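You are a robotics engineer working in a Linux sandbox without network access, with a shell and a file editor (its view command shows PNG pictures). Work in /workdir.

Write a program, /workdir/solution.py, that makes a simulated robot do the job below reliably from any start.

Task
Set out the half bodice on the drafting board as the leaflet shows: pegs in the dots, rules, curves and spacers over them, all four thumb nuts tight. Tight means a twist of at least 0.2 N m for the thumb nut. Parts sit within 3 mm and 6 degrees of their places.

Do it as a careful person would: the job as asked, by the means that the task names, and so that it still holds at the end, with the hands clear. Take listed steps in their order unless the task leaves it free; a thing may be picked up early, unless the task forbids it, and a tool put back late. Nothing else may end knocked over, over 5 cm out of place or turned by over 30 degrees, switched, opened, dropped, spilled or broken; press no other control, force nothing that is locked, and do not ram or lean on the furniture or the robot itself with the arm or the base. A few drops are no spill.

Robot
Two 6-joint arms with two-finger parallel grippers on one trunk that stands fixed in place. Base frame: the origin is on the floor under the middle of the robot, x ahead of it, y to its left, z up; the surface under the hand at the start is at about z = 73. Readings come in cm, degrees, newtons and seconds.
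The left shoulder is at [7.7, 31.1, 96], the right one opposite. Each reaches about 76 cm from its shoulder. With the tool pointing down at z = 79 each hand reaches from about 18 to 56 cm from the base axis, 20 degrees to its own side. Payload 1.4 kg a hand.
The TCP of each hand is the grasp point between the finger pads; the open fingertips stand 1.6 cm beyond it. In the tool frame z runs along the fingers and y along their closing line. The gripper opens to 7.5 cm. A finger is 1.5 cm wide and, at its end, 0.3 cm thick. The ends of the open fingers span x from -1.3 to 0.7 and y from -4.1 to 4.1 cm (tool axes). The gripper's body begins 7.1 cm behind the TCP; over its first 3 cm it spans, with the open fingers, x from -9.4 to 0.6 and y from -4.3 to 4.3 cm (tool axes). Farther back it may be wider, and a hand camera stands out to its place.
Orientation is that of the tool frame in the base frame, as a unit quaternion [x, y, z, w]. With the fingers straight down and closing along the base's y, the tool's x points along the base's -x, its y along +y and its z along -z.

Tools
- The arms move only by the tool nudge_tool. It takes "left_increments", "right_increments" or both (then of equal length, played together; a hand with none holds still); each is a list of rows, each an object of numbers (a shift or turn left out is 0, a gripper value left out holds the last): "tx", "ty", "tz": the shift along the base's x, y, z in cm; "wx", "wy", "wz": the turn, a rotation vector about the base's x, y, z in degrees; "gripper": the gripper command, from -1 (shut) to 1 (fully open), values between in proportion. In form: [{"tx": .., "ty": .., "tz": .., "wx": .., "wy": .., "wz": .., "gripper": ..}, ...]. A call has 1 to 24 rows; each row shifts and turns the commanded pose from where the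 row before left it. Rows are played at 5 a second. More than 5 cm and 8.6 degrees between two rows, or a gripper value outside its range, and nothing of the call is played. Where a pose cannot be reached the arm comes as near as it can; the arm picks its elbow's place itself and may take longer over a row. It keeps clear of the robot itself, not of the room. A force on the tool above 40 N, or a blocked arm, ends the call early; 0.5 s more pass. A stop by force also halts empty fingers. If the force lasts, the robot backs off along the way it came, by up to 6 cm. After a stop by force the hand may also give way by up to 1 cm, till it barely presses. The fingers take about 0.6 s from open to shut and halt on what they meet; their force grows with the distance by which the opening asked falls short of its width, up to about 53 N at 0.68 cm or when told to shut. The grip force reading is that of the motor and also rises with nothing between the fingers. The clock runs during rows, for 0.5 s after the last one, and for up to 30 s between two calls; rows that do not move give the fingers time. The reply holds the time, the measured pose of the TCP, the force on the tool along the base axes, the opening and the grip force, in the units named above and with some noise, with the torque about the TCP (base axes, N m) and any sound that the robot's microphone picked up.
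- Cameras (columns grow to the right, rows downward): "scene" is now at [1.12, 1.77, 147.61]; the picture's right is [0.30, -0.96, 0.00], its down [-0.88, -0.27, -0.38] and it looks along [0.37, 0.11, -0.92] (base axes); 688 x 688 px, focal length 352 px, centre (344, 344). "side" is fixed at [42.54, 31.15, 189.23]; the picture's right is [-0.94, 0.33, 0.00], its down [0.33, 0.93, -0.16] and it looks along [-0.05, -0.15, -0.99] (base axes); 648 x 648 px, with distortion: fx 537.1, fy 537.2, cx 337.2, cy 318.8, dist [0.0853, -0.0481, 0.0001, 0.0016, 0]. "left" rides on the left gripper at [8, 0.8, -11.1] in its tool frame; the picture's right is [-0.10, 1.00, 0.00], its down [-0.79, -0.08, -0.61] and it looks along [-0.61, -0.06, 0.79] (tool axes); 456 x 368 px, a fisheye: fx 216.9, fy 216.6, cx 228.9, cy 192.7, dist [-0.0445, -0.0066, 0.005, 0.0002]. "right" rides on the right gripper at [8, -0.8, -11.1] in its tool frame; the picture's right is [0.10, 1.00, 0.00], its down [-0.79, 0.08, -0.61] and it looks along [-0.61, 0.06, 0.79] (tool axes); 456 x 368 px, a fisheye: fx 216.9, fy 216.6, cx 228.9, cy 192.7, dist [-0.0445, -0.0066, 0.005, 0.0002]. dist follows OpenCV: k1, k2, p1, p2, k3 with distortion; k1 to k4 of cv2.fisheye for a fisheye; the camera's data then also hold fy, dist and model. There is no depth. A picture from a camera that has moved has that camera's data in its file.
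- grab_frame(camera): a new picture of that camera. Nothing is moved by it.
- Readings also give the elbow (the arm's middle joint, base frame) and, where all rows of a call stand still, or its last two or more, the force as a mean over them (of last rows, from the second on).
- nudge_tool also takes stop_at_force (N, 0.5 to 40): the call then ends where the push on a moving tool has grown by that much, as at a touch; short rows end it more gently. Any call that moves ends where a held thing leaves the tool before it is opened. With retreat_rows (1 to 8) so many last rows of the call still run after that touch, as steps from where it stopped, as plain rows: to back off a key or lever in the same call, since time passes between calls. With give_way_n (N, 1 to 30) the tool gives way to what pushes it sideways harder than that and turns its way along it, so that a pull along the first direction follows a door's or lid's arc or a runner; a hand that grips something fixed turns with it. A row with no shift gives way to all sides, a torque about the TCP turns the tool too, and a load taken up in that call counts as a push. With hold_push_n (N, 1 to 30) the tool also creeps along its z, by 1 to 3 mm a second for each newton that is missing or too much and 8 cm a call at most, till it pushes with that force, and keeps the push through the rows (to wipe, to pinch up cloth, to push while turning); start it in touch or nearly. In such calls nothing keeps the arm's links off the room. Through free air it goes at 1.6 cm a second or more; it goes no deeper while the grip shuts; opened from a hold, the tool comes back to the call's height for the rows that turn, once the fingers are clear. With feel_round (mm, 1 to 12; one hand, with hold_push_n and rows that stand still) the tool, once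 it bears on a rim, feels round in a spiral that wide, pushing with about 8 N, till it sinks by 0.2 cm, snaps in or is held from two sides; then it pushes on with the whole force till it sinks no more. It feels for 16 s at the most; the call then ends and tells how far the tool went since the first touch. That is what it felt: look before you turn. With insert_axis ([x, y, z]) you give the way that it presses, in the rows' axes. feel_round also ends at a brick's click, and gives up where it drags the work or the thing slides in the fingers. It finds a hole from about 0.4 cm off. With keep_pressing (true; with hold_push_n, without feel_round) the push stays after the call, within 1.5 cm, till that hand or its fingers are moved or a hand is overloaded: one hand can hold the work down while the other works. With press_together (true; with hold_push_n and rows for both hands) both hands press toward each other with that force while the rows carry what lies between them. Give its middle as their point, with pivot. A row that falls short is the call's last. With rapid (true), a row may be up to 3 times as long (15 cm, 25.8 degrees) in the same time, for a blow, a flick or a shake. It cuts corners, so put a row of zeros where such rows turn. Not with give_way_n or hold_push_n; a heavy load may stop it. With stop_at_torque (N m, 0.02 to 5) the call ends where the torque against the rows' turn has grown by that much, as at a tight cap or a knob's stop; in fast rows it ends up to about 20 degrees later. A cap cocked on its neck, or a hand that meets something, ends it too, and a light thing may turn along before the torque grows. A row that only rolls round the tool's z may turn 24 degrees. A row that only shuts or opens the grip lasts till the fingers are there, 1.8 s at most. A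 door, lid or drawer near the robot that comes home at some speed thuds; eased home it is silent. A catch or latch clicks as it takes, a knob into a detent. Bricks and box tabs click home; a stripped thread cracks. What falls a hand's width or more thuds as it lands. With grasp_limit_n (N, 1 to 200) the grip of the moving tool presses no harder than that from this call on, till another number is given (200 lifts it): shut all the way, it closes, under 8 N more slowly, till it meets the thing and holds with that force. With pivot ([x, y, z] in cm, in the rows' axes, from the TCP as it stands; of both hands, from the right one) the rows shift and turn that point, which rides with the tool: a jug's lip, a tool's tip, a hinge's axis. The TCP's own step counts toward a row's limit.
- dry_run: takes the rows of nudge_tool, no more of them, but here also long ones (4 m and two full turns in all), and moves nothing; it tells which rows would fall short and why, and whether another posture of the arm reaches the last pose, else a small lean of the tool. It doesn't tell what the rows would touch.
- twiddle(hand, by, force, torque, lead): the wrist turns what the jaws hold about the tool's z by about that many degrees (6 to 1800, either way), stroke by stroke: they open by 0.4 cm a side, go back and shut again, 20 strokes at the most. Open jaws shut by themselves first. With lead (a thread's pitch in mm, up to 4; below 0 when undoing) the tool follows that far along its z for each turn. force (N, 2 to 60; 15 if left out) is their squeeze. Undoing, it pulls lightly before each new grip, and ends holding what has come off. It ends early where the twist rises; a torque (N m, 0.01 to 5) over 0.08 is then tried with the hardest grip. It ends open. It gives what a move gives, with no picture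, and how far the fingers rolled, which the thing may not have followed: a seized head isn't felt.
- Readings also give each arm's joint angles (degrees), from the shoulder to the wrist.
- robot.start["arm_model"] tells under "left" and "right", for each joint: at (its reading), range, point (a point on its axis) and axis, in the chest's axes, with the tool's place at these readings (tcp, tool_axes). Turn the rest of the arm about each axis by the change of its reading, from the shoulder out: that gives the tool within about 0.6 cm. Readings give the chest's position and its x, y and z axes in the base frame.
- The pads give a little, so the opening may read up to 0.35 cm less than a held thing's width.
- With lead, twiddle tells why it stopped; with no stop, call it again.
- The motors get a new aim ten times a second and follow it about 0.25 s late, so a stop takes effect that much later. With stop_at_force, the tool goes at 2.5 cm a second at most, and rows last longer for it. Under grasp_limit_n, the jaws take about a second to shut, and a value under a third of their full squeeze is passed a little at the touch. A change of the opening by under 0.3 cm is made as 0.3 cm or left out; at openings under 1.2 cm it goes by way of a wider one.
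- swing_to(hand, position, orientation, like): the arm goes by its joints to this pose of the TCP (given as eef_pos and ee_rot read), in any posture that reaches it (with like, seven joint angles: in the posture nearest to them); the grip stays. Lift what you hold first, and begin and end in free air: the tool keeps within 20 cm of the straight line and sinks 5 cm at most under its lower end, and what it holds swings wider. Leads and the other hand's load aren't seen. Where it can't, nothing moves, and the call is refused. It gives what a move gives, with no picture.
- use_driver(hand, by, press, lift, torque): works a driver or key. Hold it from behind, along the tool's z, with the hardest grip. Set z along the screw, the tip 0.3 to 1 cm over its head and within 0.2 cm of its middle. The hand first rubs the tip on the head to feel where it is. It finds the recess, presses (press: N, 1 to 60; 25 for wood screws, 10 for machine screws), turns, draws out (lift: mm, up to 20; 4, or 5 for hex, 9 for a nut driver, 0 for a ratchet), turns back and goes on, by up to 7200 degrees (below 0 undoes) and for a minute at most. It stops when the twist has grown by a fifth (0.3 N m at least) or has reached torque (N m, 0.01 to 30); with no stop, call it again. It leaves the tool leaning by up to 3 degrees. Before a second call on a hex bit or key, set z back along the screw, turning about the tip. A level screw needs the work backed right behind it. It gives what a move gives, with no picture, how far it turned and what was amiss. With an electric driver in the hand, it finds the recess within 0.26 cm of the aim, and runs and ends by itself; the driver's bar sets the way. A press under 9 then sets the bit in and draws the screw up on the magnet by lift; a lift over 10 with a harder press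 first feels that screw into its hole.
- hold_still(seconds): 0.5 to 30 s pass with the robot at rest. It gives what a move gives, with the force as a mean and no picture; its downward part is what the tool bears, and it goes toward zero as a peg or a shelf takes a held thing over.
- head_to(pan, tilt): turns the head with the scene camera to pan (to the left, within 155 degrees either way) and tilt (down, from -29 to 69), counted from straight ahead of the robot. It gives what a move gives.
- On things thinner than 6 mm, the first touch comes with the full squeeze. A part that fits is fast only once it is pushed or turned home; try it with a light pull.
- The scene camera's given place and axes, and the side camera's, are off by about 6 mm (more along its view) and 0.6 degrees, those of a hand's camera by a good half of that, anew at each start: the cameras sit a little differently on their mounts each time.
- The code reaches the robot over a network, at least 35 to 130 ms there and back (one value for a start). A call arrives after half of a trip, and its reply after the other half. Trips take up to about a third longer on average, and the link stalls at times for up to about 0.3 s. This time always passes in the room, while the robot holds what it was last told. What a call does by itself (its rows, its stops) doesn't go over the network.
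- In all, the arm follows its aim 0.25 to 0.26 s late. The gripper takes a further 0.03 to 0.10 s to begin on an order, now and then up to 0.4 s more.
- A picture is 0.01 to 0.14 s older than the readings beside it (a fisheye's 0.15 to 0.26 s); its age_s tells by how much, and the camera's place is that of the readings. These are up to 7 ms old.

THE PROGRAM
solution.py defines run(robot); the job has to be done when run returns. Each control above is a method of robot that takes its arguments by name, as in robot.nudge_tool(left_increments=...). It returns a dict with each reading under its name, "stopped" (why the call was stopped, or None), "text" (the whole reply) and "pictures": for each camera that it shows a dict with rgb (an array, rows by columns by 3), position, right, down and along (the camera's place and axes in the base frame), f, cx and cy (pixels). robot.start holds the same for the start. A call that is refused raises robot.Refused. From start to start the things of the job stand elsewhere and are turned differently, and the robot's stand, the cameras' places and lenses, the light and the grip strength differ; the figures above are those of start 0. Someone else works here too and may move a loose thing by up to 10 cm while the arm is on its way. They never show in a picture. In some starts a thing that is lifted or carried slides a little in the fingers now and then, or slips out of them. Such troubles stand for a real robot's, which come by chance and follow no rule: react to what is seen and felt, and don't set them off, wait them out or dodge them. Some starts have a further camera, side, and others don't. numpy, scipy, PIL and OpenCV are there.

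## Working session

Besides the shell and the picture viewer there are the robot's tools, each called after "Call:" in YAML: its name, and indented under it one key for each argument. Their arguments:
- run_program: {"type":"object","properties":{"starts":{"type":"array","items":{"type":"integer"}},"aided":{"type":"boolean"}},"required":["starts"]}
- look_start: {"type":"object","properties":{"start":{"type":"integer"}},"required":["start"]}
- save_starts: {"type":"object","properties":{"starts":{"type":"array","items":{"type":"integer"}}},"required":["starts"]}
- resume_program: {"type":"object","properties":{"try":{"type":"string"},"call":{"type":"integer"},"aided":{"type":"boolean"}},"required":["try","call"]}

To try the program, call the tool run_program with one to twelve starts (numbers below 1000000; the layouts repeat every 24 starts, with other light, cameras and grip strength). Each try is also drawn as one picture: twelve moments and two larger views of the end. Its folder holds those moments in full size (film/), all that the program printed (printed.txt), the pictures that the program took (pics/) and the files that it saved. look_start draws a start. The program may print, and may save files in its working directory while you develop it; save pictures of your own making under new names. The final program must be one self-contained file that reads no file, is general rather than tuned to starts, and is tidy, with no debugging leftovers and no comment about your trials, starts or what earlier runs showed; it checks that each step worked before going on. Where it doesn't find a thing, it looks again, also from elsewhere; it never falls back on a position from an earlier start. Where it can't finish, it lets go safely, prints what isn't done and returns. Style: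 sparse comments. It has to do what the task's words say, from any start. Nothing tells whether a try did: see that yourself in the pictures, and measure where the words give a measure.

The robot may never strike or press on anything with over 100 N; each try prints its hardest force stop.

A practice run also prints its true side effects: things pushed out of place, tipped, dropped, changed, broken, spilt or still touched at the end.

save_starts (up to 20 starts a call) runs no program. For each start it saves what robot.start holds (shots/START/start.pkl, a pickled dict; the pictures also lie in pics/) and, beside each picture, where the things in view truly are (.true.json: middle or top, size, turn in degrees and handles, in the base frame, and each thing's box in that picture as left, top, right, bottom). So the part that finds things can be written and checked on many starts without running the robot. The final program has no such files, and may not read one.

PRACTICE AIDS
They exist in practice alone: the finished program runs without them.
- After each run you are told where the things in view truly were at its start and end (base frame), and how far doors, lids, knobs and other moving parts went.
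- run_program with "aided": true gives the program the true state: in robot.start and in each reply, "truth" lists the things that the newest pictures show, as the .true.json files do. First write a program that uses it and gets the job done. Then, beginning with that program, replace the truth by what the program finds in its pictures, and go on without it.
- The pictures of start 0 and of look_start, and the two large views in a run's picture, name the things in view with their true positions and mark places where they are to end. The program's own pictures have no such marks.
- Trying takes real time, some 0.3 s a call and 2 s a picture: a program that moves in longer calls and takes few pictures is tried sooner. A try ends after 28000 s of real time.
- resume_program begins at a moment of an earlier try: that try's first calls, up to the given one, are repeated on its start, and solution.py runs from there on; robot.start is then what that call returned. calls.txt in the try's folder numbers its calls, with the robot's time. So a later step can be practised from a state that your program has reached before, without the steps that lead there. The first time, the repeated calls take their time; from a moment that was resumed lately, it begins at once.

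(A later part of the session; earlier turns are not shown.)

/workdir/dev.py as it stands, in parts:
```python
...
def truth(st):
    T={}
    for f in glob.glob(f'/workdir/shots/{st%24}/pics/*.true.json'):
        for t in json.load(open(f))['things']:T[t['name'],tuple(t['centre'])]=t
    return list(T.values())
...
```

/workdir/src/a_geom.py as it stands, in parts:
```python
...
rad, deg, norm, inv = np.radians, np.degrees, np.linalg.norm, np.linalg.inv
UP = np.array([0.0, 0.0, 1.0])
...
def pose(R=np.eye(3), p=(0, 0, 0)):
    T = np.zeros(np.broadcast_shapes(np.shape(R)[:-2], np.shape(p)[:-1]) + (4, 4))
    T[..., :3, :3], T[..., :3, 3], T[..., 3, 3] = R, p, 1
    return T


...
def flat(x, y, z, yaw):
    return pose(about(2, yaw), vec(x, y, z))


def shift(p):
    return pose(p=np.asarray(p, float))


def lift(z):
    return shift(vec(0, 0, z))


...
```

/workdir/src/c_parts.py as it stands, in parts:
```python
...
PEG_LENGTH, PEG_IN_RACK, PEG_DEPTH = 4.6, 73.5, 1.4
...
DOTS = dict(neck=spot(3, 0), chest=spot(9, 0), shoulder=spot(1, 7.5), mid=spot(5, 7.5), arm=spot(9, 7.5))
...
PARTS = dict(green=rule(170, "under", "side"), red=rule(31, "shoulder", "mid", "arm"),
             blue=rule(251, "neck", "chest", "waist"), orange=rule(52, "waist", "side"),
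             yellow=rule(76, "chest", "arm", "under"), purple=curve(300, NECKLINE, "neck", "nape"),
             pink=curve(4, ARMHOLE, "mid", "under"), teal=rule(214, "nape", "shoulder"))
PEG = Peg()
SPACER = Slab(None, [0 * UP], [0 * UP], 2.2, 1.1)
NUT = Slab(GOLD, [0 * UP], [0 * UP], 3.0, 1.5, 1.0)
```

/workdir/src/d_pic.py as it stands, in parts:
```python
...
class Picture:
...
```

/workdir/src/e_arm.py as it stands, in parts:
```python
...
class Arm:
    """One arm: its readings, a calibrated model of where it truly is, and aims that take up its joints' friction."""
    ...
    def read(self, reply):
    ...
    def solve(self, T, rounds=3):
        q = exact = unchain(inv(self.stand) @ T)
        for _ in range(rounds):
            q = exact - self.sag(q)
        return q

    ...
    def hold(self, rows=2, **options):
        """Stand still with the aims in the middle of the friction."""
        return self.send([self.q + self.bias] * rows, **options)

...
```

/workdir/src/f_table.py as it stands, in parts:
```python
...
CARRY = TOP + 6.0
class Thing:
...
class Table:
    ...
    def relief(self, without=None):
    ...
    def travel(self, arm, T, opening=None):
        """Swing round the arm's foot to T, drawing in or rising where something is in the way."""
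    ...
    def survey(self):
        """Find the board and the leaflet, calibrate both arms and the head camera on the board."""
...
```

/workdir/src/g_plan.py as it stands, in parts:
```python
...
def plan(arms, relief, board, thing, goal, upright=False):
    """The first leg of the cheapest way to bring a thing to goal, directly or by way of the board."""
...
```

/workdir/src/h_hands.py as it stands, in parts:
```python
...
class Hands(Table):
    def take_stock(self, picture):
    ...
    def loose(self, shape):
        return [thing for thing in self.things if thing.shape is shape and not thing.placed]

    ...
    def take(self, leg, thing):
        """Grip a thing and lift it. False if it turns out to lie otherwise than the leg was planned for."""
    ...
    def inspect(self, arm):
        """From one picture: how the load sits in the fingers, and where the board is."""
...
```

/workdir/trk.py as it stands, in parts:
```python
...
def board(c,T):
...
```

```bash
cd /workdir && cat src/f_table.py src/g_plan.py src/h_hands.py
```

```text
# ---------------------------------------------------------------- what stands where

WORK_AREA = ((14, 82), (-55, 84))
LEAFLET = box(6.0, 21.5) + (6.0, 0, 0)
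LEAFLET_TOP = TABLE + 36
CARRY = TOP + 6.0


class Thing:
    def __init__(self, name, shape, pose=None):
        self.name, self.shape, self.pose = name, shape, pose
        self.placed = False


class Relief:
    """Heights of everything on the table, also widened by some margins."""
    STEP, CORNER, MARGINS = 0.2, np.array([-30.0, -90.0]), (0.2, 0.4, 0.6, 1.2)

    def __init__(self, solids):
        z = np.full((650, 1000), TABLE, np.float32)
        for outline, top in sorted(solids, key=lambda solid: solid[1]):
            cells = np.rint(((outline[:, :2] - self.CORNER) / self.STEP - 0.5)[:, ::-1] * 16).astype(np.int32)
            cv2.fillPoly(z, [cells], float(top), shift=4)
        sizes = [2 * round(m / self.STEP) - 1 for m in self.MARGINS]
        self.maps = [cv2.dilate(z, cv2.getStructuringElement(cv2.MORPH_ELLIPSE, (s, s))) for s in sizes]

    def depth(self, X, level):
        """How deep the deepest of each set of points lies in something."""
        cell = ((X[..., :2] - self.CORNER) / self.STEP).astype(int)
        return (self.maps[level][cell[..., 0].clip(0, 649), cell[..., 1].clip(0, 999)] - X[..., 2]).max(-1)

    def crowding(self, T, opening):
        """What it costs to have the hand at each of the poses T; infinite where it would touch something."""
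        tips, roots = apply(T, finger_points(opening, FINGER[:5])), apply(T, finger_points(opening, FINGER[5:]))
        body = apply(T, BODY)
        hit = (self.depth(tips, 0) > 0.25) | (self.depth(roots, 2) > -0.2) | (self.depth(body, 2) > -0.5)
        tight = 4.0 * (self.depth(tips, 1) > 0.25) + 1.5 * (self.depth(tips, 2) > 0.25)
        tight += 2.0 * (self.depth(roots, 3) > -0.5) + 2.0 * (self.depth(body, 3) > -1.5)
        hand = np.concatenate([roots, body], -2)
        return np.where(hit | on_plate(hand, 0.7), np.inf, tight + 2.0 * on_plate(hand, 1.8))


def on_plate(X, margin, under=-np.inf):
    x, y, z = np.moveaxis(X, -1, 0)
    return ((x < PLATE_X + margin) & (np.abs(y) < PLATE_Y + margin) & (z < PLATE_Z[1] + margin) & (z > under)).any(-1)


def hide_thing(picture, shape, T, margin=0.3):
    X = apply(T, shape.core)
    sizes = 1.2 * picture.f[0] * (shape.width / 2 + margin) / norm(X - picture.place[:3, 3], axis=1)
    for uv, size in zip(np.rint(picture.pixel(X)).astype(int), sizes):
        cv2.circle(picture.open, uv.tolist(), int(size) + 2, 0, -1)


def hide_prism(picture, outline, low, high):
    X = resample(outline, 2.0)[0] * (1, 1, 0)
    picture.hide_hull(np.vstack([X + low * UP, X + high * UP]), 1)


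def band(X, D, inside, outside):
    """Points just inside an outline, which count for it, and just outside, which count against it."""
    out = np.cross(D, UP)
    return np.vstack([X - inside * out, X + outside * out]), np.repeat([1, -1], len(X)) / len(X)


def find_parts(picture, shape, area, z):
    """Likely poses of such a part lying at height z, the best first."""
    X, weights = band(shape.outline, shape.ways, 0.45, 0.7)
    if shape.hue is None:
        size = int(4.5 * picture.f[0] / abs(picture.place[2, 3] - z)) | 1
        layers, least = [(picture.dark_marks(size), X, weights)], 0.12
    else:
        layers, least = [(np.minimum(picture.colour(shape.hue, True) / 0.13, 1) - 0.5, X, weights)], 0.4
    yaws = rad(np.arange(0, 1 if shape.round else 180 if shape.reversible or shape.lopsided else 360, 3))
    found = picture.search(layers, z + 0.7 * shape.height, area, yaws)
    return [levelled(T, z) for score, T in found if score > least]


def find_leaflet(picture, board):
    y = np.arange(-25, 25.1, 0.5)
    weights = np.where(np.abs(y) < 21.3, 1.0, -1.0) / len(y)
    layers = [(picture.contrast(), np.vstack([vec(0.5, y, 0), vec(-0.7, y, 0)]), np.r_[weights, -weights])]
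    return picture.search(layers, TABLE, ((board[0, 3] + 19, 78), (-20, 50)), rad(np.arange(-24, 25, 1.5)))[0][1]


def find_rack(picture):
    X, weights = band(*resample(RACK, 0.4), 0.6, 1.3)
    layers = [(np.minimum(picture.colour(42, True) / 0.13, 1) - 0.5, X, weights)]
    score, T = picture.search(layers, RACK_TOP - 0.6, WORK_AREA, rad(np.arange(0, 180, 2)))[0]
    return levelled(T, TABLE) if score > 0.35 else None


def polar(arm, T):
    """A tool pose as reach, heading, height, yaw from that heading, tilt and roll."""
    x, y, z = T[:3, 3] - arm.foot * (1, 1, 0)
    heading = np.arctan2(y, x)
    yaw, pitch, roll = Rotation.from_matrix(T[:3, :3] @ about(1, np.pi)).as_euler("ZYX")
    return np.array([np.hypot(x, y), heading, z, wrap(yaw - heading), -pitch, roll])


def from_polar(arm, c):
    r, heading, z, yaw, tilt, roll = np.moveaxis(np.asarray(c, float), -1, 0)
    R = about(2, heading + yaw) @ about(1, -tilt) @ about(0, roll) @ about(1, np.pi)
    return pose(R, vec(r * np.cos(heading), r * np.sin(heading), z) + arm.foot * (1, 1, 0))


class Table:
    """The robot's knowledge of the table, and its ways of moving and looking over it."""

    def __init__(self, robot):
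        self.robot = robot
        self.arms = [Arm(robot, "left"), Arm(robot, "right")]
        self.board = self.leaflet = self.rack = None
        self.scene_error = np.eye(4)
        self.things = []

    def relief(self, without=None):
        solids = []
        if self.board is not None:
            solids += [(apply(self.board, BOARD), TOP), (apply(self.leaflet, LEAFLET), LEAFLET_TOP)]
            solids += [(apply(self.board, PEG.outline + STUDS[s]), TOP + STUD_HEIGHT[s]) for s in STUDS]
        if self.rack is not None:
            solids.append((apply(self.rack, RACK), RACK_TOP))
        for thing in self.things:
            if thing is not without and thing.pose is not None:
                X = apply(thing.pose, thing.shape.outline + thing.shape.height * UP)
                solids.append((X, X[:, 2].max()))
        return Relief(solids)

    def travel(self, arm, T, opening=None):
        """Swing round the arm's foot to T, drawing in or rising where something is in the way."""
        for other in self.arms:
            if other is not arm and not other.parked and not arm.parked is None:
                self.park(other)
        arm.parked = False
        a, b = polar(arm, arm.tool), polar(arm, T)
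        relief = self.relief(arm.load and arm.load[0])
        fingers = finger_points(max(arm.opening, opening or 0), FINGER[::2])
        carried = fingers[:1] if arm.load is None else apply(arm.load[1], arm.load[0].shape.outline[::3])
        t = np.linspace(0, 1, 41)[:, None]
        hump = np.minimum(1, 4 * np.minimum(t, 1 - t))
        options = []
        for inward, upward in ((0, 0), (0, 3), (4, 1), (-4, 1), (8, 2), (0, 8), (-8, 4), (14, 4), (8, 10), (20, 8)):
            s = t if inward == upward == 0 else np.clip(1.3 * t - 0.15, 0, 1)
            path = from_polar(arm, a + s * (b - a) + np.sin(hump * np.pi / 2) * (-inward, 0, upward, 0, 0, 0))
            hand, load = apply(path, np.vstack([fingers, BODY])), apply(path, carried)
            faults = np.maximum(-slack(arm.solve(path, 1)), 0) + np.maximum(relief.depth(hand, 3) + 1.0, 0)
            faults += np.maximum(relief.depth(load, 3) + 1.0, 0) + on_plate(hand, 1.5) + on_plate(load, 1, PLATE_Z[0] - 1.3)
            options.append((faults[2:-2].sum() + 0.01 * len(options), path))
            if options[-1][0] < 0.2:
                break
        q = arm.solve(min(options, key=lambda option: option[0])[1])
        strides = np.abs(deg(np.diff(q, axis=0))) / (4.5, 4.5, 6, 6, 6, 7)
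        s = np.r_[0, np.cumsum(strides.max(1) + 1e-6)]
        at = s[-1] * eased(int(1.4 * s[-1]) + 3)
        if not arm.follow(np.stack([np.interp(at, s, joint) for joint in q.T], 1), opening=opening):
            raise Trouble(f"the {arm.hand} arm was stopped on its way: {arm.reply['stopped']}")

    def park(self, arm):
        arm.parked = None
        self.travel(arm, from_polar(arm, (29, arm.side * rad(85), 97, 0, 0, 0)))
        arm.parked = True

    def scene(self):
        for arm in self.arms:
            if not arm.parked:
                self.park(arm)
        picture = Picture(self.robot.grab_frame(camera="scene")["pictures"]["scene"])
        picture.place = picture.place @ self.scene_error
        hide_prism(picture, box(PLATE_X, PLATE_Y), *PLATE_Z)
        return picture

    def hide_known(self, picture, without=None, only_placed=False):
        for thing in self.things:
            if thing is not without and thing.pose is not None and (thing.placed or not only_placed):
                hide_thing(picture, thing.shape, thing.pose)

    def see_board(self, picture, wide=False):
        """The board's pose as this hand picture shows it, or None."""
        camera = picture.place
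        frame = shift(camera[:3, 3] + 14 * camera[:3, 2])
        doubt, reaches = np.r_[[rad(0.3)] * 3, 0.4, 0.4, 0.15], (7, 4, 2, 1.5)
        if wide:
            picture.aim_at_board(self.board)
            doubt, reaches = np.r_[[rad(4)] * 3, 2, 2, 2], (10, 8, 6, 4, 2, 1.5)
        T, share, count, left = picture.fit_board(self.board, frame, doubt, reaches)
        T, picture.place = camera @ inv(picture.place) @ T, camera
        picture.quality = share, count, left
        return T if share > 0.6 and count > (90 if wide else 25) else None

    def viewpoints(self, arm, count):
        """Poses, as unlike as can be, from which the hand camera sees much of the board."""
        n, rng = 6000, np.random.default_rng(0)
        T = from_polar(arm, rng.uniform((22, -1.1, 84, -1.8, -0.25, 0), (60, 1.3, 91, 1.8, 0.65, 0), (n, 6)))
        q = arm.solve(T, 1)
        picture = Picture(self.robot.start["pictures"][arm.hand])
        X = apply(inv(T @ arm.mount) @ self.board, LINES[0][::4])
        uv = picture.project(X)
        seen = ((norm(uv - (228, 140), axis=-1) < 170) & (uv[..., 1] < 210) & (uv[..., 1] > 10) & (norm(X, axis=-1) < 38)).mean(1)
        hand = apply(T, BODY)
        free = (slack(q) > 4) & (self.relief().depth(hand + (4, 0, 0), 3) < -6) & (hand[..., 0].min(1) > PLATE_X + 1)
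        good = np.flatnonzero(free & (seen >= min(0.5, np.sort(seen[free])[-60])))
        chosen = [good[np.argmax(seen[good] + 0.02 * T[good, 2, 3] - 0.2 * np.abs(q[good, 5]))]]
        spread = q[good] * (1, 2, 1, 2, 2, 1)
        while len(chosen) < count:
            gaps = norm(spread[:, None] - q[chosen] * (1, 2, 1, 2, 2, 1), axis=2).min(1)
            chosen.append(good[gaps.argmax()])
        return T[chosen]

    def calibrate(self, arm, board_doubt):
        views, agree = [], 0
        for k, T in enumerate(self.viewpoints(arm, 18)):
            self.travel(arm, T, opening=(7.5, 2.5)[k % 2])
            arm.hold()
            view = arm.look()
            seen = self.see_board(view, wide=True)
            if seen is None:
                continue
            view.board = inv(view.place) @ seen
            view.tips = [(side, view.fingertip(arm.tool, view.opening, side)) for side in (-1, 1)]
            views.append(view)
            board, agree = arm.calibrate(views, self.board, board_doubt)
            if agree >= 10:
                break
        if agree < 6:
            raise Trouble(f"the {arm.hand} hand's camera does not make out the board")
        self.board = board
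        return views

    def survey(self):
        """Find the board and the leaflet, calibrate both arms and the head camera on the board."""
        picture = self.scene()
        self.board = picture.find_board(rad(np.arange(0, 360, 2)))
        self.leaflet = find_leaflet(picture, self.board)
        doubt = (1e-4, 1e-4, 0.03, 0.5, 0.5, 1e-3)
        self.board = levelled(picture.fit_board(self.board, self.board, doubt, (4, 3, 2, 1.5))[0], TOP)
        self.calibrate(self.arms[0], 1.0)
        self.calibrate(self.arms[1], 0.02)
        doubt = np.r_[[rad(0.6)] * 3, 0.6, 0.6, 0.9]
        seen = picture.fit_board(self.board, picture.place, doubt, (8, 6, 4, 2, 1.5))[0]
        self.scene_error = inv(picture.place) @ self.board @ inv(seen) @ picture.place
        picture.place = picture.place @ self.scene_error
        self.leaflet = find_leaflet(picture, self.board)
        return picture


# ---------------------------------------------------------------- choosing grips

TILTS = rad([-20, -10, 0, 10, 20, 28, 35, 42, 48])
PEG_GRIP = 2.7


def hand_over(tilt):
    """The tool's pose with the fingertips on the ground and the pads around the origin."""
    R = pointing(0, tilt)
    middle = R @ (np.interp(deg(tilt), (-22, 0, 45), (TIP_BACK, 0, TIP_FRONT)), 0, TIP_Z)
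    lowest = min((R @ (x, 0, TIP_Z))[2] for x in (TIP_FRONT, TIP_BACK))
    return pose(R, (-middle[0], 0, -lowest))


def grips(shape):
    """Tool poses in the part's frame, and what each costs."""
    hands = np.array([hand_over(tilt) for tilt in TILTS])
    costs = (deg(TILTS) / 22) ** 2 + 1.0 * (TILTS < 0)
    if shape.round:
        return lift(PEG_GRIP if shape is PEG else 0) @ hands, costs
    off_centre = norm(shape.spine, axis=1)
    bend = np.abs(np.gradient(np.unwrap(shape.headings))) / 0.5
    by_hole = norm(shape.spine[:, None] - shape.holes, axis=2).min(1)
    k = np.flatnonzero((off_centre < 7) & (bend < 0.25) & (by_hole > 0.9))[::2]
    ways = [0] if shape.reversible else [0, np.pi]
    spots = np.concatenate([flat(*shape.spine[k].T, shape.headings[k] + way) for way in ways])
    spot_costs = np.tile((off_centre[k] / 3) ** 2 + 5 * bend[k] + 0.5 * (by_hole[k] < 2), len(ways))
    return (spots[:, None] @ hands).reshape(-1, 4, 4), (spot_costs[:, None] + costs).ravel()


def turns(shape):
    """The turns that leave the part looking the same."""
    return flat(0, 0, 0, rad(np.arange(0, 360, 10 if shape.round else 180 if shape.reversible else 360)))


def gape(shape):
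    return shape.width + (1.6 if shape is PEG else 1.0)


def pose_costs(arm, relief, T, opening):
    """What it costs to come straight down to each of the poses T."""
    shape, T = T.shape[:-2], T.reshape(-1, 4, 4)
    costs = np.full(len(T), np.inf)
    k = np.flatnonzero(slack(arm.solve(T, 0)) > -8)
    if len(k):
        q = arm.solve(T[k], 2)
        high = lift(np.maximum(CARRY + 1.6 - T[k, 2, 3], 2)) @ T[k]
        room = np.minimum(slack(q), slack(arm.solve(high, 2)))
        k, q, room = k[room > 0], q[room > 0], room[room > 0]
    if len(k):
        straight = np.maximum(48 - deg(q[:, 2]), 0) / 12
        costs[k] = relief.crowding(T[k], opening) + 3 / (1 + room / 3) + straight + 0.3 * q[:, 5] ** 2 + 2 * q[:, 4] ** 2
    return costs.reshape(shape)


def grip_costs(arm, relief, shape, places, G, opening):
    """For each place of the part and each grip: the cost, and the part's pose turned to suit."""
    turned = places[..., None, :, :] @ turns(shape)
    costs = pose_costs(arm, relief, turned[..., None, :, :] @ G, opening)
    return costs.min(-2), np.take_along_axis(turned, costs.argmin(-2)[..., None, None], -3)


class Leg:
    """One pick and put: the arm, the tool's pose in the part's frame, the part's pose at both ends."""

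    def __init__(self, cost, arm, grip, start, end, final):
        self.cost, self.arm, self.grip, self.start, self.end, self.final = cost, arm, grip, start, end, final


def resting_places(board, relief, shape):
    """Bare spots of the board where a part can be laid down for a new grip."""
    yaws = [0] if shape.round else rad(np.arange(0, 180 if shape.reversible else 360, 22.5))
    x, y, yaw = grid(np.arange(-15, 20, 2.5), np.arange(-6, 10, 2.5), yaws).T
    places = board @ flat(x, y, 0, yaw)
    return places[relief.depth(apply(places, np.vstack([shape.outline[::2], shape.holes])), 3) < 0.1]


def plan(arms, relief, board, thing, goal, upright=False):
    """The first leg of the cheapest way to bring a thing to goal, directly or by way of the board."""
    shape = thing.shape
    G, own = grips(shape)
    tilted = 6.0 * upright * (G[:, 2, 2] > -0.999)
    picks = {arm: grip_costs(arm, relief, shape, thing.pose, G, gape(shape)) for arm in arms}
    puts = {arm: grip_costs(arm, relief, shape, goal, G, shape.width + 0.7) for arm in arms}
    legs = []
    for arm in arms:
        costs = own + tilted + picks[arm][0] + puts[arm][0]
        k = costs.argmin()
        legs.append(Leg(costs[k], arm, G[k], picks[arm][1][k], puts[arm][1][k], True))
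    if shape is not PEG and min(leg.cost for leg in legs) > 8:
        places = resting_places(board, relief, shape)
        onward = np.full(len(places), 60.0)
        for arm in arms:
            costs = own + tilted + puts[arm][0]
            k = promising(costs, G)
            if len(k) and len(places):
                onward = np.minimum(onward, (costs[k] + grip_costs(arm, relief, shape, places, G[k], gape(shape))[0]).min(1))
        keep = np.argsort(onward + 0.1 * norm(places[:, :3, 3] - board[:3, 3], axis=1))[:200]
        for arm in arms:
            costs = own + picks[arm][0]
            k = promising(costs, G)
            if len(k) and len(keep):
                there, ends = grip_costs(arm, relief, shape, places[keep], G[k], gape(shape))
                total = 5 + costs[k] + there + onward[keep, None]
                i, j = np.unravel_index(total.argmin(), total.shape)
                legs.append(Leg(total[i, j], arm, G[k[j]], picks[arm][1][k[j]], ends[i, j], False))
    best = min(legs, key=lambda leg: leg.cost)
    return best if np.isfinite(best.cost) else None


def promising(costs, G):
    """The cheapest few grips, no two of them much alike."""
    chosen = []
    for k in np.argsort(costs)[:np.isfinite(costs).sum()]:
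        if len(chosen) < 8 and all(norm(G[k, :3, 3] - G[j, :3, 3]) / 2 + norm(G[k, :3, :3] - G[j, :3, :3]) * 2.5 > 1 for j in chosen):
            chosen.append(k)
    return np.array(chosen, int)


# ---------------------------------------------------------------- finding, taking and putting

def find_pegs(picture, centre, radius):
    """Likely poses of upright pegs round centre, the best first."""
    side = unit(np.cross(UP, picture.place[:3, 3] - centre))
    shaft = np.outer(np.linspace(1.9, 4.3, 7), UP)
    ends = np.outer((0.2, 0.7, 5.0, 5.4), UP)
    X = np.vstack([shaft - 0.15 * side, shaft + 0.15 * side, shaft - 0.75 * side, shaft + 0.75 * side, ends])
    weights = np.r_[[1 / 14] * 14, [-1 / 18] * 18]
    steps = np.arange(-radius, radius, 0.15)
    places = centre + vec(steps[:, None], steps, 0)
    gold = np.minimum(picture.colour(GOLD, True) / 0.2, 1) * picture.open
    score = (picture.sample(gold, picture.pixel(places[:, :, None] + X)) @ weights).astype(np.float32)
    score = cv2.GaussianBlur(score, (0, 0), 1)
    peaks = np.argwhere((score == cv2.dilate(score, np.ones((17, 17)))) & (score > 0.35))
    return [shift(places[i, j]) for i, j in sorted(map(tuple, peaks), key=lambda p: -score[p])]


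def right_way_round(picture, shape, T):
    """Turn a rule end for end if its middle hole shows at the other place."""
    if shape.lopsided:
        spots = apply(T, np.array([1, -1])[:, None, None] * (shape.holes[1] + ring(0, 0.2, 6)[0]) + UP * THICK)
        beside = spots + 0.7 * T[:3, 1] * np.array([1, -1] * 3)[:, None]
        level = picture.sample(picture.grey, picture.pixel(spots)) / (picture.sample(picture.grey, picture.pixel(beside)) + 1)
        here, there = level.mean(1)
        if picture.shows(spots).all() and there < min(here - 0.1, 0.85):
            return T @ flat(0, 0, 0, np.pi)
    return T


class Hands(Table):
    def take_stock(self, picture):
        hide_prism(picture, apply(self.leaflet, LEAFLET), TABLE, LEAFLET_TOP)
        hide_prism(picture, apply(self.board, BOARD), TOP - 0.5, TOP)
        for name, (shape, _) in PARTS.items():
            self.things.append(Thing(name, shape))
        self.things += [Thing("peg", PEG) for _ in DOTS] + [Thing("nut", NUT) for _ in STUDS]
        self.things += [Thing("spacer", SPACER) for _ in range(3)]
        for thing in self.things:
            if thing.shape is PEG:
                continue
            if thing.shape is NUT and self.rack is None:
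                self.rack = find_rack(picture)
                if self.rack is not None:
                    hide_prism(picture, apply(self.rack, RACK * (1, 0.8, 1)), TABLE + 1, PEG_IN_RACK + PEG_LENGTH - 1.5)
            found = find_parts(picture, thing.shape, WORK_AREA, TABLE)
            if found:
                T = picture.fit_part(thing.shape, found[0], found[0], (1e-4, 1e-4, 0.03, 0.3, 0.3, 1e-3), (2, 1.5))[0]
                thing.pose = right_way_round(picture, thing.shape, T)
                hide_thing(picture, thing.shape, T, -0.3)
        if self.rack is not None:
            for k, peg in enumerate(self.loose(PEG)):
                peg.pose = shift(apply(self.rack, (4.0 * k - 8, 0, PEG_IN_RACK - TABLE)))

    def loose(self, shape):
        return [thing for thing in self.things if thing.shape is shape and not thing.placed]

    def sight(self, arm, thing, search):
        """Measure a loose thing with the hand camera. False if it is not there."""
        picture, shape, known = arm.look(), thing.shape, thing.pose
        hide_prism(picture, apply(self.leaflet, LEAFLET), TABLE + 1, TABLE + 25)
        x, y, z = known[:3, 3]
        if not search:
            guesses = [known]
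        elif shape is PEG:
            guesses = find_pegs(picture, known[:3, 3], 12)
        else:
            guesses = find_parts(picture, shape, ((x - 12, x + 12), (y - 12, y + 12)), z)[:4 if shape.round else 1]
        for guess in sorted(guesses, key=lambda T: norm(T[:3, 3] - known[:3, 3]))[:3]:
            if shape.lopsided and guess[:3, 0] @ known[:3, 0] < 0:
                guess = guess @ flat(0, 0, 0, np.pi)
            doubt = (rad(0.2), rad(0.2), 1e-4 if shape.round else 0.04, 0.4, 0.4, 0.03)
            T, share, count, left = picture.fit_part(shape, guess, guess @ lift(shape.height), doubt, (6, 4, 2, 1.5))
            note("sight", picture, thing, T, share, count, left)  #D
            if share > 0.45 and count >= 12:
                thing.pose = right_way_round(picture, shape, levelled(T, z))
                return True
        return False

    def take(self, leg, thing):
        """Grip a thing and lift it. False if it turns out to lie otherwise than the leg was planned for."""
        arm, shape = leg.arm, thing.shape
        opening = gape(shape)
        planned = leg.start

        def grip_pose():
            turned = thing.pose @ turns(shape)
            if shape.round:
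                turned = shift(thing.pose[:3, 3] - planned[:3, 3]) @ planned[None]
            return turned[np.abs(wrap(yaw_of(turned) - yaw_of(planned))).argmin()]

        self.travel(arm, lift(max(CARRY - planned[2, 3] - (PEG_GRIP if shape is PEG else 0), 3)) @ planned @ leg.grip, opening)
        arm.hold()
        if not self.sight(arm, thing, True):
            thing.pose = None
            return False
        over = (PEG_LENGTH - PEG_GRIP if shape is PEG else shape.height) + 0.7
        for attempt in range(4):
            start = grip_pose()
            if norm(start[:3, 3] - planned[:3, 3]) > 1.5 or abs(wrap(yaw_of(start) - yaw_of(planned))) > rad(10):
                self.rise(arm)
                return False
            T = lift(over) @ start @ leg.grip
            miss = norm((apply(T, PAD) - apply(arm.tool, PAD))[:, :2])
            if attempt and miss < 0.12:
                break
            if miss > 0.5 or attempt == 0:
                arm.line(T, rest=3)
            arm.trim(T, PAD, 0.08)
            if not self.sight(arm, thing, False) and not self.sight(arm, thing, True):
                thing.pose = None
                self.rise(arm)
                return False
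        T = start @ leg.grip
        arm.line(lift(0 if shape is PEG else -0.25) @ T, speed=1.0, free=False)
        high = (apply(arm.tool, PAD) - apply(T, PAD))[0]
        if high[2] > 0.45:
            self.rise(arm)
            raise Trouble(f"the fingers came down on top of the {thing.name}")
        arm.hold(5, opening=0)
        held = inv(arm.tool) @ start
        note("grip", thing.name, "off", high, (apply(arm.tool, PAD) - apply(T, PAD))[0], "width", arm.opening)  #D
        if abs(arm.opening - shape.width + 0.1) > 0.45:
            self.let_go(arm, opening)
            raise Trouble(f"the fingers did not close on the {thing.name}")
        held[1, 3] += inv(leg.grip)[1, 3] - (inv(arm.tool) @ start)[1, 3]
        arm.load = thing, held if shape is PEG else inv(leg.grip)
        if shape is PEG:
            arm.line(lift(2.2) @ arm.tool, speed=0.7, rest=0, free=False)
        self.rise(arm)
        return True

    def rise(self, arm):
        T = arm.tool
        lowest = apply(T, PAD)[0, 2] - 0.5 if arm.load is None else (T @ arm.load[1])[2, 3]
        if lowest < CARRY - 0.5:
            arm.line(lift(CARRY - lowest) @ T, rest=0)

    def let_go(self, arm, opening):
        arm.hold(4, opening=opening)
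        arm.load = None
        self.rise(arm)

    def inspect(self, arm):
        """From one picture: how the load sits in the fingers, and where the board is."""
        thing, held = arm.load
        picture, tool = arm.look(), arm.tool
        frame = pose(about(2, yaw_of(tool)), apply(tool, PAD)[0])
        doubt = (rad(0.5), rad(1.5), 1e-4 if thing.shape.round else rad(0.7), 0.3, 0.15, 0.06)
        T, share, count, left = picture.fit_part(thing.shape, tool @ held, frame, doubt, (7, 4, 2, 1.5))
        note("held", picture, thing, T, share, count, left, "moved", (inv(frame) @ T @ inv(tool @ held) @ frame)[:3, 3] * 10, deg(rotvec((inv(frame) @ T @ inv(tool @ held) @ frame)[:3, :3])))  #D
        if share > 0.4:
            arm.load = thing, inv(tool) @ T
        hide_thing(picture, thing.shape, T)
        self.hide_known(picture, thing)
        board = self.see_board(picture)
        note("board", picture, None, board, *picture.quality, "moved", None if board is None else (board[:3, 3] - self.board[:3, 3]) * 10)  #D
        return board


PAD = np.array([[0.0, 0.0, 1.2]])
```

```bash
cd /workdir && cat dev.py devnote.py mk.sh exp7.py an20.py mont.py
```

```text
import pickle,json,glob,time,types,os,sys
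exec(''.join(open(f).read() for f in sorted(glob.glob('/workdir/src/*.py'))))
np.set_printoptions(precision=2,suppress=True,linewidth=200)
def loadpic(f):
    d=json.load(open(f[:-4]+'.json'));d['rgb']=cv2.imread(f)[...,::-1];return d
def truth(st):
    T={}
    for f in glob.glob(f'/workdir/shots/{st%24}/pics/*.true.json'):
        for t in json.load(open(f))['things']:T[t['name'],tuple(t['centre'])]=t
    return list(T.values())
def startof(st): return pickle.load(open(f'/workdir/shots/{st}/start.pkl','rb'))
def save(n,a): cv2.imwrite(n,np.clip(a,0,255).astype(np.uint8)[...,::-1])
def tile(ims,cols):
    H=max(a.shape[0] for a in ims);W=max(a.shape[1] for a in ims)
    ims=[cv2.copyMakeBorder(a,0,H-a.shape[0],0,W-a.shape[1],0) for a in ims]
    while len(ims)%cols: ims.append(np.zeros_like(ims[0]))
    return np.vstack([np.hstack(ims[i:i+cols]) for i in range(0,len(ims),cols)])
def canvas(p,k=2): return cv2.resize(p.rgb,None,fx=k,fy=k,interpolation=cv2.INTER_CUBIC)
def dots(im,uv,k=2,col=(255,0,0),r=1):
    for u in np.reshape(uv,(-1,2)): cv2.circle(im,tuple(int(round(x)) for x in (u+.5)*k-.5),r,col,-1)
def label(im,s): cv2.putText(im,s,(4,16),0,.55,(255,255,0),2);return im
def ortho(p,x0,x1,y0,y1,z,res,T=np.eye(4)):
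    uv=p.pixel(apply(T,vec(np.arange(x1,x0,-res)[:,None],np.arange(y1,y0,-res),z))).astype(np.float32)
    return cv2.remap(p.rgb,uv,None,cv2.INTER_CUBIC)
import pickle,time,traceback
np.set_printoptions(precision=2,suppress=True,linewidth=220)
NOTES=[];OUT=open('notes.txt','w');CLOCK={}
def note(tag,*a):
    a=list(a)
    if a and isinstance(a[0],Picture):
        p,thing,T=a[:3];NOTES.append((tag,p.number,p.place,p.open.copy(),thing and thing.name,T))
        a=['#%d'%p.number,thing.name if thing else '']+a[3:]
    print('c%d'%CLOCK.get('calls',0),tag,*[('%.2f'%x if isinstance(x,float) else x) for x in a],file=OUT,flush=True)
class Spy:
    def __init__(s,r): s.r=r;s.start=r.start;s.Refused=r.Refused;CLOCK['pics']=0;CLOCK['calls']=0
    def __getattr__(s,n):
        f=getattr(s.r,n)
        def g(**k):
            r=f(**k);CLOCK['calls']+=1
            if n=='grab_frame':CLOCK['pics']=CLOCK['calls']
            if r.get('stopped'):note('STOP',r['stopped'])
            for line in r.get('text','').split('\n'):
                if 'sound' in line.lower() or 'heard' in line.lower(): note('SOUND',line)
            return r
        return g
_init=Picture.__init__
def _new(s,d): _init(s,d);s.number=CLOCK.get('pics',0)
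Picture.__init__=_new
def keep(job,name='state.pkl'):
    pickle.dump(dict(errors=[a.errors for a in job.arms],mount=[a.given_mount for a in job.arms],board=job.board,leaflet=job.leaflet,rack=job.rack,scene=job.scene_error,things=[(t.name,t.pose,t.placed) for t in job.things]),open(name,'wb'))
    pickle.dump([n[:3]+(cv2.imencode('.png',n[3])[1],)+n[4:] for n in NOTES],open('notes.pkl','wb'))
#!/bin/sh
cat src/*.py "$@" > solution.py
import pickle,time
def run(robot):
    t=Table(robot);t.scene()
from dev import *
ims=[]
for run in sys.argv[1:]:
    st=int(run.split('start')[1]);o=pickle.load(open(run+'/log.pkl','rb'))
    p=Picture(loadpic(sorted(glob.glob(run+'/pics/*scene.png'))[1]));p.place=o['scene'];hide_prism(p,box(PLATE_X,PLATE_Y),*PLATE_Z)
    j=Hands(types.SimpleNamespace(start=startof(st)));j.board=o['board'];j.leaflet=o['leaflet'];t0=time.time();j.take_stock(p)
    im=ortho(p,12,80,-50,85,73.6,.15);im*=220/np.percentile(im,98)
    f=lambda X:np.c_[(85-X[:,1])/.15,(80-X[:,0])/.15]
    for t in j.things:
        if t.pose is None: print(st,'missing',t.name);continue
        dots(im,f(apply(t.pose,t.shape.outline[::2])),1,(255,255,255) if t.shape.hue else (255,0,0),0);dots(im,f(apply(t.pose,t.shape.holes)),1,(0,255,0),1)
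        tr=[x for x in truth(st) if x['name'].split()[0]==t.name]
        if t.name in('blue','yellow'):print(st,t.name,round(deg(wrap(yaw_of(t.pose)-rad(tr[0]['yaw'])))),end=' ')
    dots(im,f(apply(j.leaflet,resample(LEAFLET,1)[0])),1);ims.append(label(im,str(st)));print('%.1fs'%(time.time()-t0))
save('v/a.png',tile(ims,2))
import cv2,sys,numpy as np,os
def mont(files,out,cols=2,sc=2.0):
    ims=[]
    for f in files:
        a=cv2.imread(f) if isinstance(f,str) else f
        a=cv2.resize(a,None,fx=sc,fy=sc,interpolation=cv2.INTER_CUBIC)
        if isinstance(f,str): cv2.putText(a,os.path.basename(f),(5,20),0,0.6,(0,255,255),2)
        ims.append(a)
    H=max(a.shape[0] for a in ims);W=max(a.shape[1] for a in ims)
    ims=[cv2.copyMakeBorder(a,0,H-a.shape[0],0,W-a.shape[1],0) for a in ims]
    while len(ims)%cols: ims.append(np.zeros_like(ims[0]))
    cv2.imwrite(out,np.vstack([np.hstack(ims[i:i+cols]) for i in range(0,len(ims),cols)]))
if __name__=='__main__':
    mont(sys.argv[4:],sys.argv[1],int(sys.argv[2]),float(sys.argv[3]))
```

View /workdir/start0/pics/000_scene.png

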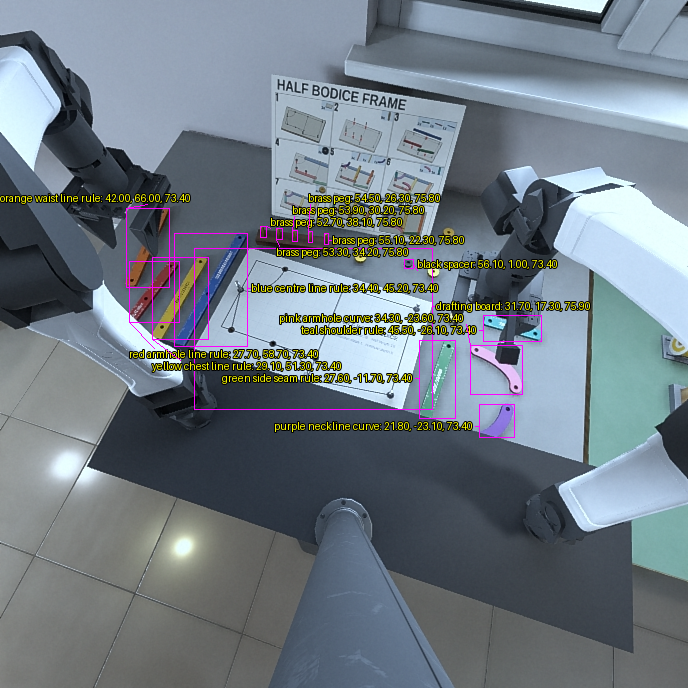

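```bash
cd /workdir && ls runs runs/010_start7 runs/010_start7/pics | head -70; python3 - <<'E'
from dev import *
for t in truth(0): print(t)
E
```

```text
runs:
003_start0
004_start0
004_start1
005_start0
006_start2
006_start3
006_start4
007_start0
007_start5
008_start0
008_start2
008_start23
009_start1
009_start2
010_start13
010_start2
010_start20
010_start7

runs/010_start7:
calls.txt
film
film.png
log.pkl
pics
printed.txt
solution.py

runs/010_start7/pics:
000_left.json
000_left.png
000_right.json
000_right.png
000_scene.json
000_scene.png
000_side.json
000_side.png
005_scene.json
005_scene.png
010_left.json
010_left.png
014_left.json
014_left.png
019_left.json
019_left.png
025_left.json
025_left.png
030_left.json
030_left.png
034_left.json
034_left.png
041_left.json
041_left.png
046_left.json
046_left.png
051_left.json
051_left.png
055_left.json
055_left.png
063_right.json
063_right.png
068_right.json
068_right.png
072_right.json
072_right.png
077_right.json
077_right.png
080_right.json
080_right.png
{'name': 'drafting board', 'centre': [31.7, 17.3, 75.9], 'size': [47.0, 30.0, 5.8], 'yaw': -93.0, 'tilt': 0, 'foot_top_z': [73.0, 78.8], 'box': [8, 45, 212, 195]}
{'name': 'brass peg', 'centre': [52.7, 38.1, 75.8], 'size': [0.8, 0.8, 4.6], 'yaw': 99.0, 'tilt': 0, 'foot_top_z': [73.5, 78.1]}
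{'name': 'brass peg', 'centre': [53.3, 34.2, 75.8], 'size': [0.8, 0.8, 4.6], 'yaw': 99.0, 'tilt': 0, 'foot_top_z': [73.5, 78.1]}
{'name': 'brass peg', 'centre': [53.9, 30.2, 75.8], 'size': [0.8, 0.8, 4.6], 'yaw': 99.0, 'tilt': 0, 'foot_top_z': [73.5, 78.1]}
{'name': 'brass peg', 'centre': [54.5, 26.3, 75.8], 'size': [0.8, 0.8, 4.6], 'yaw': 99.0, 'tilt': 0, 'foot_top_z': [73.5, 78.1]}
{'name': 'brass peg', 'centre': [55.1, 22.3, 75.8], 'size': [0.8, 0.8, 4.6], 'yaw': 99.0, 'tilt': 0, 'foot_top_z': [73.5, 78.1]}
{'name': 'blue centre line rule', 'centre': [34.4, 45.2, 73.4], 'size': [35.6, 2.6, 0.8], 'yaw': -3.0, 'tilt': 0, 'foot_top_z': [73.0, 73.8], 'box': [215, 37, 237, 205]}
{'name': 'red armhole line rule', 'centre': [27.7, 58.7, 73.4], 'size': [22.9, 2.6, 0.8], 'yaw': -7.0, 'tilt': 0, 'foot_top_z': [73.0, 73.8], 'box': [273, 33, 339, 158]}
{'name': 'green side seam rule', 'centre': [27.6, -11.7, 73.4], 'size': [20.6, 2.6, 0.8], 'yaw': -6.0, 'tilt': 0, 'foot_top_z': [73.0, 73.8], 'box': [6, 93, 53, 176]}
{'name': 'yellow chest line rule', 'centre': [29.1, 51.3, 73.4], 'size': [26.7, 2.6, 0.8], 'yaw': 178.0, 'tilt': 0, 'foot_top_z': [73.0, 73.8], 'box': [247, 31, 282, 170]}
{'name': 'orange waist line rule', 'centre': [42.0, 66.0, 73.4], 'size': [24.2, 2.6, 0.8], 'yaw': 8.0, 'tilt': 0, 'foot_top_z': [73.0, 73.8], 'box': [315, 110, 341, 204]}
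{'name': 'purple neckline curve', 'centre': [21.8, -23.1, 73.4], 'size': [10.0, 11.3, 0.8], 'yaw': -95.0, 'tilt': 0, 'foot_top_z': [73.0, 73.8], 'box': [-1, 110, 16, 152]}
{'name': 'teal shoulder rule', 'centre': [45.5, -26.1, 73.4], 'size': [13.1, 2.6, 0.8], 'yaw': -92.0, 'tilt': 0, 'foot_top_z': [73.0, 73.8], 'box': [21, 188, 40, 195]}
{'name': 'pink armhole curve', 'centre': [34.3, -23.6, 73.4], 'size': [12.6, 7.5, 0.8], 'yaw': -97.0, 'tilt': 0, 'foot_top_z': [73.0, 73.8], 'box': [7, 150, 33, 178]}
{'name': 'black spacer', 'centre': [56.1, 1.0, 73.4], 'size': [2.2, 2.1, 0.8], 'yaw': 151.0, 'tilt': 0, 'foot_top_z': [73.0, 73.8], 'box': [85, 212, 92, 219]}
{'name': 'black spacer', 'centre': [58.7, -17.0, 73.4], 'size': [2.2, 2.1, 0.8], 'yaw': 103.0, 'tilt': 0, 'foot_top_z': [73.0, 73.8], 'box': [56, 217, 62, 222]}
```

```bash
cd /workdir && cat > devnote.py <<'E'
import pickle,time,traceback,base64,zlib
np.set_printoptions(precision=2,suppress=True,linewidth=220)
NOTES=[];OUT=open('notes.txt','w');CLOCK={'calls':0,'pics':0,'t':0,'truth':{}}
def note(tag,*a):
    a=list(a)
    if a and isinstance(a[0],Picture):
        p,thing,T=a[:3];NOTES.append((tag,p.number,p.place,cv2.imencode('.png',p.open)[1],thing and thing.name,None if T is None else T.copy()))
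        a=['#%d'%p.number,thing.name if thing else '']+a[3:]
    print('c%d t%d'%(CLOCK['calls'],CLOCK['t']),tag,*[('%.2f'%x if isinstance(x,(float,np.floating)) else x) for x in a],file=OUT,flush=True)
def truth_note(name):
    note('TRUTH',name,[(t['centre'],t['yaw'],t['tilt']) for t in CLOCK.get('last',[]) if name in t['name']])
class Spy:
    def __init__(s,r): s.r=r;s.start=r.start;s.Refused=r.Refused
    def __getattr__(s,n):
        f=getattr(s.r,n)
        def g(**k):
            r=f(**k);CLOCK['calls']+=1;CLOCK['t']=r.get('time_s',CLOCK['t'])
            if n=='grab_frame':
                CLOCK['pics']=CLOCK['calls']
                t=r.get('truth');CLOCK['last']=(t['things'] if isinstance(t,dict) else t) or []
            if r.get('stopped'):note('STOP',r['stopped'])
            for line in r.get('text','').split('\n'):
                if 'sound' in line.lower() or 'heard' in line.lower(): note('SOUND',line)
            if n=='twiddle': note('TW',[l for l in r['text'].split('\n') if not l.startswith(('left_','right_','chest','head'))])
            return r
        return g
_init=Picture.__init__
def _new(s,d): _init(s,d);s.number=CLOCK.get('pics',0)
Picture.__init__=_new
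SHAPES={**{n:s for n,(s,_) in PARTS.items()},'peg':PEG,'nut':NUT,'spacer':SPACER}
CKS={}
def checkpoint(job):
    import copy
    def arm(a):
        d={k:v for k,v in a.__dict__.items() if k not in('robot','reply','load')}
        d['load']=a.load and (job.things.index(a.load[0]),a.load[1]);return d
    CKS[CLOCK['calls']]=copy.deepcopy(dict(arms=[arm(a) for a in job.arms],things=[{k:v for k,v in t.__dict__.items() if k!='shape'} for t in job.things],
        job={k:v for k,v in job.__dict__.items() if k not in('robot','arms','things')}))
    note('CHECKPOINT')
def restore(cls,robot,blob):
    calls,d=pickle.loads(zlib.decompress(base64.b64decode(blob)));CLOCK['calls']=calls
    job=cls.__new__(cls);job.__dict__.update(d['job']);job.robot=robot;job.things=[];job.arms=[]
    for t in d['things']:
        x=Thing(t['name'],SHAPES[t['name']]);x.__dict__.update(t);job.things.append(x)
    for a in d['arms']:
        x=Arm.__new__(Arm);x.__dict__.update(a);x.robot=robot;x.reply=robot.start
        x.load=a['load'] and (job.things[a['load'][0]],a['load'][1]);job.arms.append(x)
    return job
def keep(job):
    checkpoint(job);pickle.dump(CKS,open('cks.pkl','wb'));pickle.dump(NOTES,open('notes.pkl','wb'))
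E
cat > ck.py <<'E'
import sys,pickle,zlib,base64
run,c=sys.argv[1],int(sys.argv[2]);d=pickle.load(open(f'runs/{run}/cks.pkl','rb'))[c]
open('blob.py','w').write('BLOB=%r\n'%base64.b64encode(zlib.compress(pickle.dumps((c,d)))).decode())
E
python3 - <<'E'
import re
s=open('/workdir/src/h_hands.py').read()
s=s.replace("beside = spots + 0.7 * T[:3, 1] * np.array([1, -1] * 3)[:, None]","beside = spots + 0.8 * (T @ flat(0, 0, 0, shape.headings[0]))[:3, 1] * np.array([1, -1] * 3)[:, None]")
open('/workdir/src/h_hands.py','w').write(s)
E
cat > exp8.py <<'E'
def run(robot):
    robot=Spy(robot);j=Hands(robot)
    try:
        j.take_stock(j.survey());note('errors',j.arms[0].errors,j.arms[1].errors);note('things',[(t.name,None if t.pose is None else t.pose[:2,3]) for t in j.things]);checkpoint(j)
        peg=j.loose(PEG)[2];goal=j.board@shift(DOTS['chest']-PEG_DEPTH*UP)
        for k in range(3):
            t0=time.process_time();leg=plan(j.arms,j.relief(peg),j.board,peg,goal);note('plan',leg.arm.hand,leg.cost,deg(leg.arm.solve(leg.start@leg.grip)),deg(leg.arm.solve(leg.end@leg.grip)),time.process_time()-t0)
            if j.take(leg,peg):break
        arm=leg.arm;arm.hold();j.inspect(arm);truth_note('peg');checkpoint(j)
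        j.travel(arm,lift(CARRY-leg.end[2,3])@leg.end@inv(arm.load[1]));arm.hold();j.inspect(arm);truth_note('peg');checkpoint(j)
    except Exception: note('EXC',traceback.format_exc())
    keep(j)
E
./mk.sh devnote.py exp8.py
```

```text
(no output)
```

Call:
run_program:
  starts: [0]
  aided: true

```text
start 0: the program ran to its end; ended at 249 s after 98 calls; force stops 0; side effects: none; picture: runs/011_start0/film.png
truly, at the start (base frame, cm): drafting board middle [31.7, 17.3, 75.9], turned -93.0 degrees; brass peg middle [52.7, 38.1, 75.8], turned 99.0 degrees; brass peg middle [53.3, 34.2, 75.8], turned 99.0 degrees; brass peg middle [53.9, 30.2, 75.8], turned 99.0 degrees; brass peg middle [54.5, 26.3, 75.8], turned 99.0 degrees; brass peg middle [55.1, 22.3, 75.8], turned 99.0 degrees; blue centre line rule middle [34.4, 45.2, 73.4], turned -3.0 degrees; red armhole line rule middle [27.7, 58.7, 73.4], turned -7.0 degrees; green side seam rule middle [27.6, -11.7, 73.4], turned -6.0 degrees; yellow chest line rule middle [29.1, 51.3, 73.4], turned 178.0 degrees; orange waist line rule middle [42.0, 66.0, 73.4], turned 8.0 degrees; purple neckline curve middle [21.8, -23.1, 73.4], turned -95.0 degrees; teal shoulder rule middle [45.5, -26.1, 73.4], turned -92.0 degrees; pink armhole curve middle [34.3, -23.6, 73.4], turned -97.0 degrees; black spacer middle [56.1, 1.0, 73.4], turned 151.0 degrees; black spacer middle [58.7, -17.0, 73.4], turned 103.0 degrees
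truly, at the end (base frame, cm): drafting board middle [31.7, 17.3, 75.9], turned -93.0 degrees; brass peg middle [52.7, 38.1, 75.8], turned 99.0 degrees; brass peg middle [53.3, 34.2, 75.8], turned 99.0 degrees; brass peg middle [53.9, 30.2, 75.8], turned 99.0 degrees; brass peg middle [54.5, 26.3, 75.8], turned 99.0 degrees; brass peg middle [55.1, 22.3, 75.8], turned 99.0 degrees; blue centre line rule middle [34.4, 45.2, 73.4], turned -3.0 degrees; red armhole line rule middle [27.7, 58.7, 73.4], turned -7.0 degrees; green side seam rule middle [27.6, -11.7, 73.4], turned -6.0 degrees; yellow chest line rule middle [29.1, 51.3, 73.4], turned 178.0 degrees; orange waist line rule middle [42.0, 66.0, 73.4], turned 8.0 degrees; purple neckline curve middle [21.8, -23.1, 73.4], turned -95.0 degrees; teal shoulder rule middle [45.5, -26.1, 73.4], turned -92.0 degrees; pink armhole curve middle [34.3, -23.6, 73.4], turned -97.0 degrees; black spacer middle [56.1, 1.0, 73.4], turned 151.0 degrees; black spacer middle [58.7, -17.0, 73.4], turned 103.0 degrees
```

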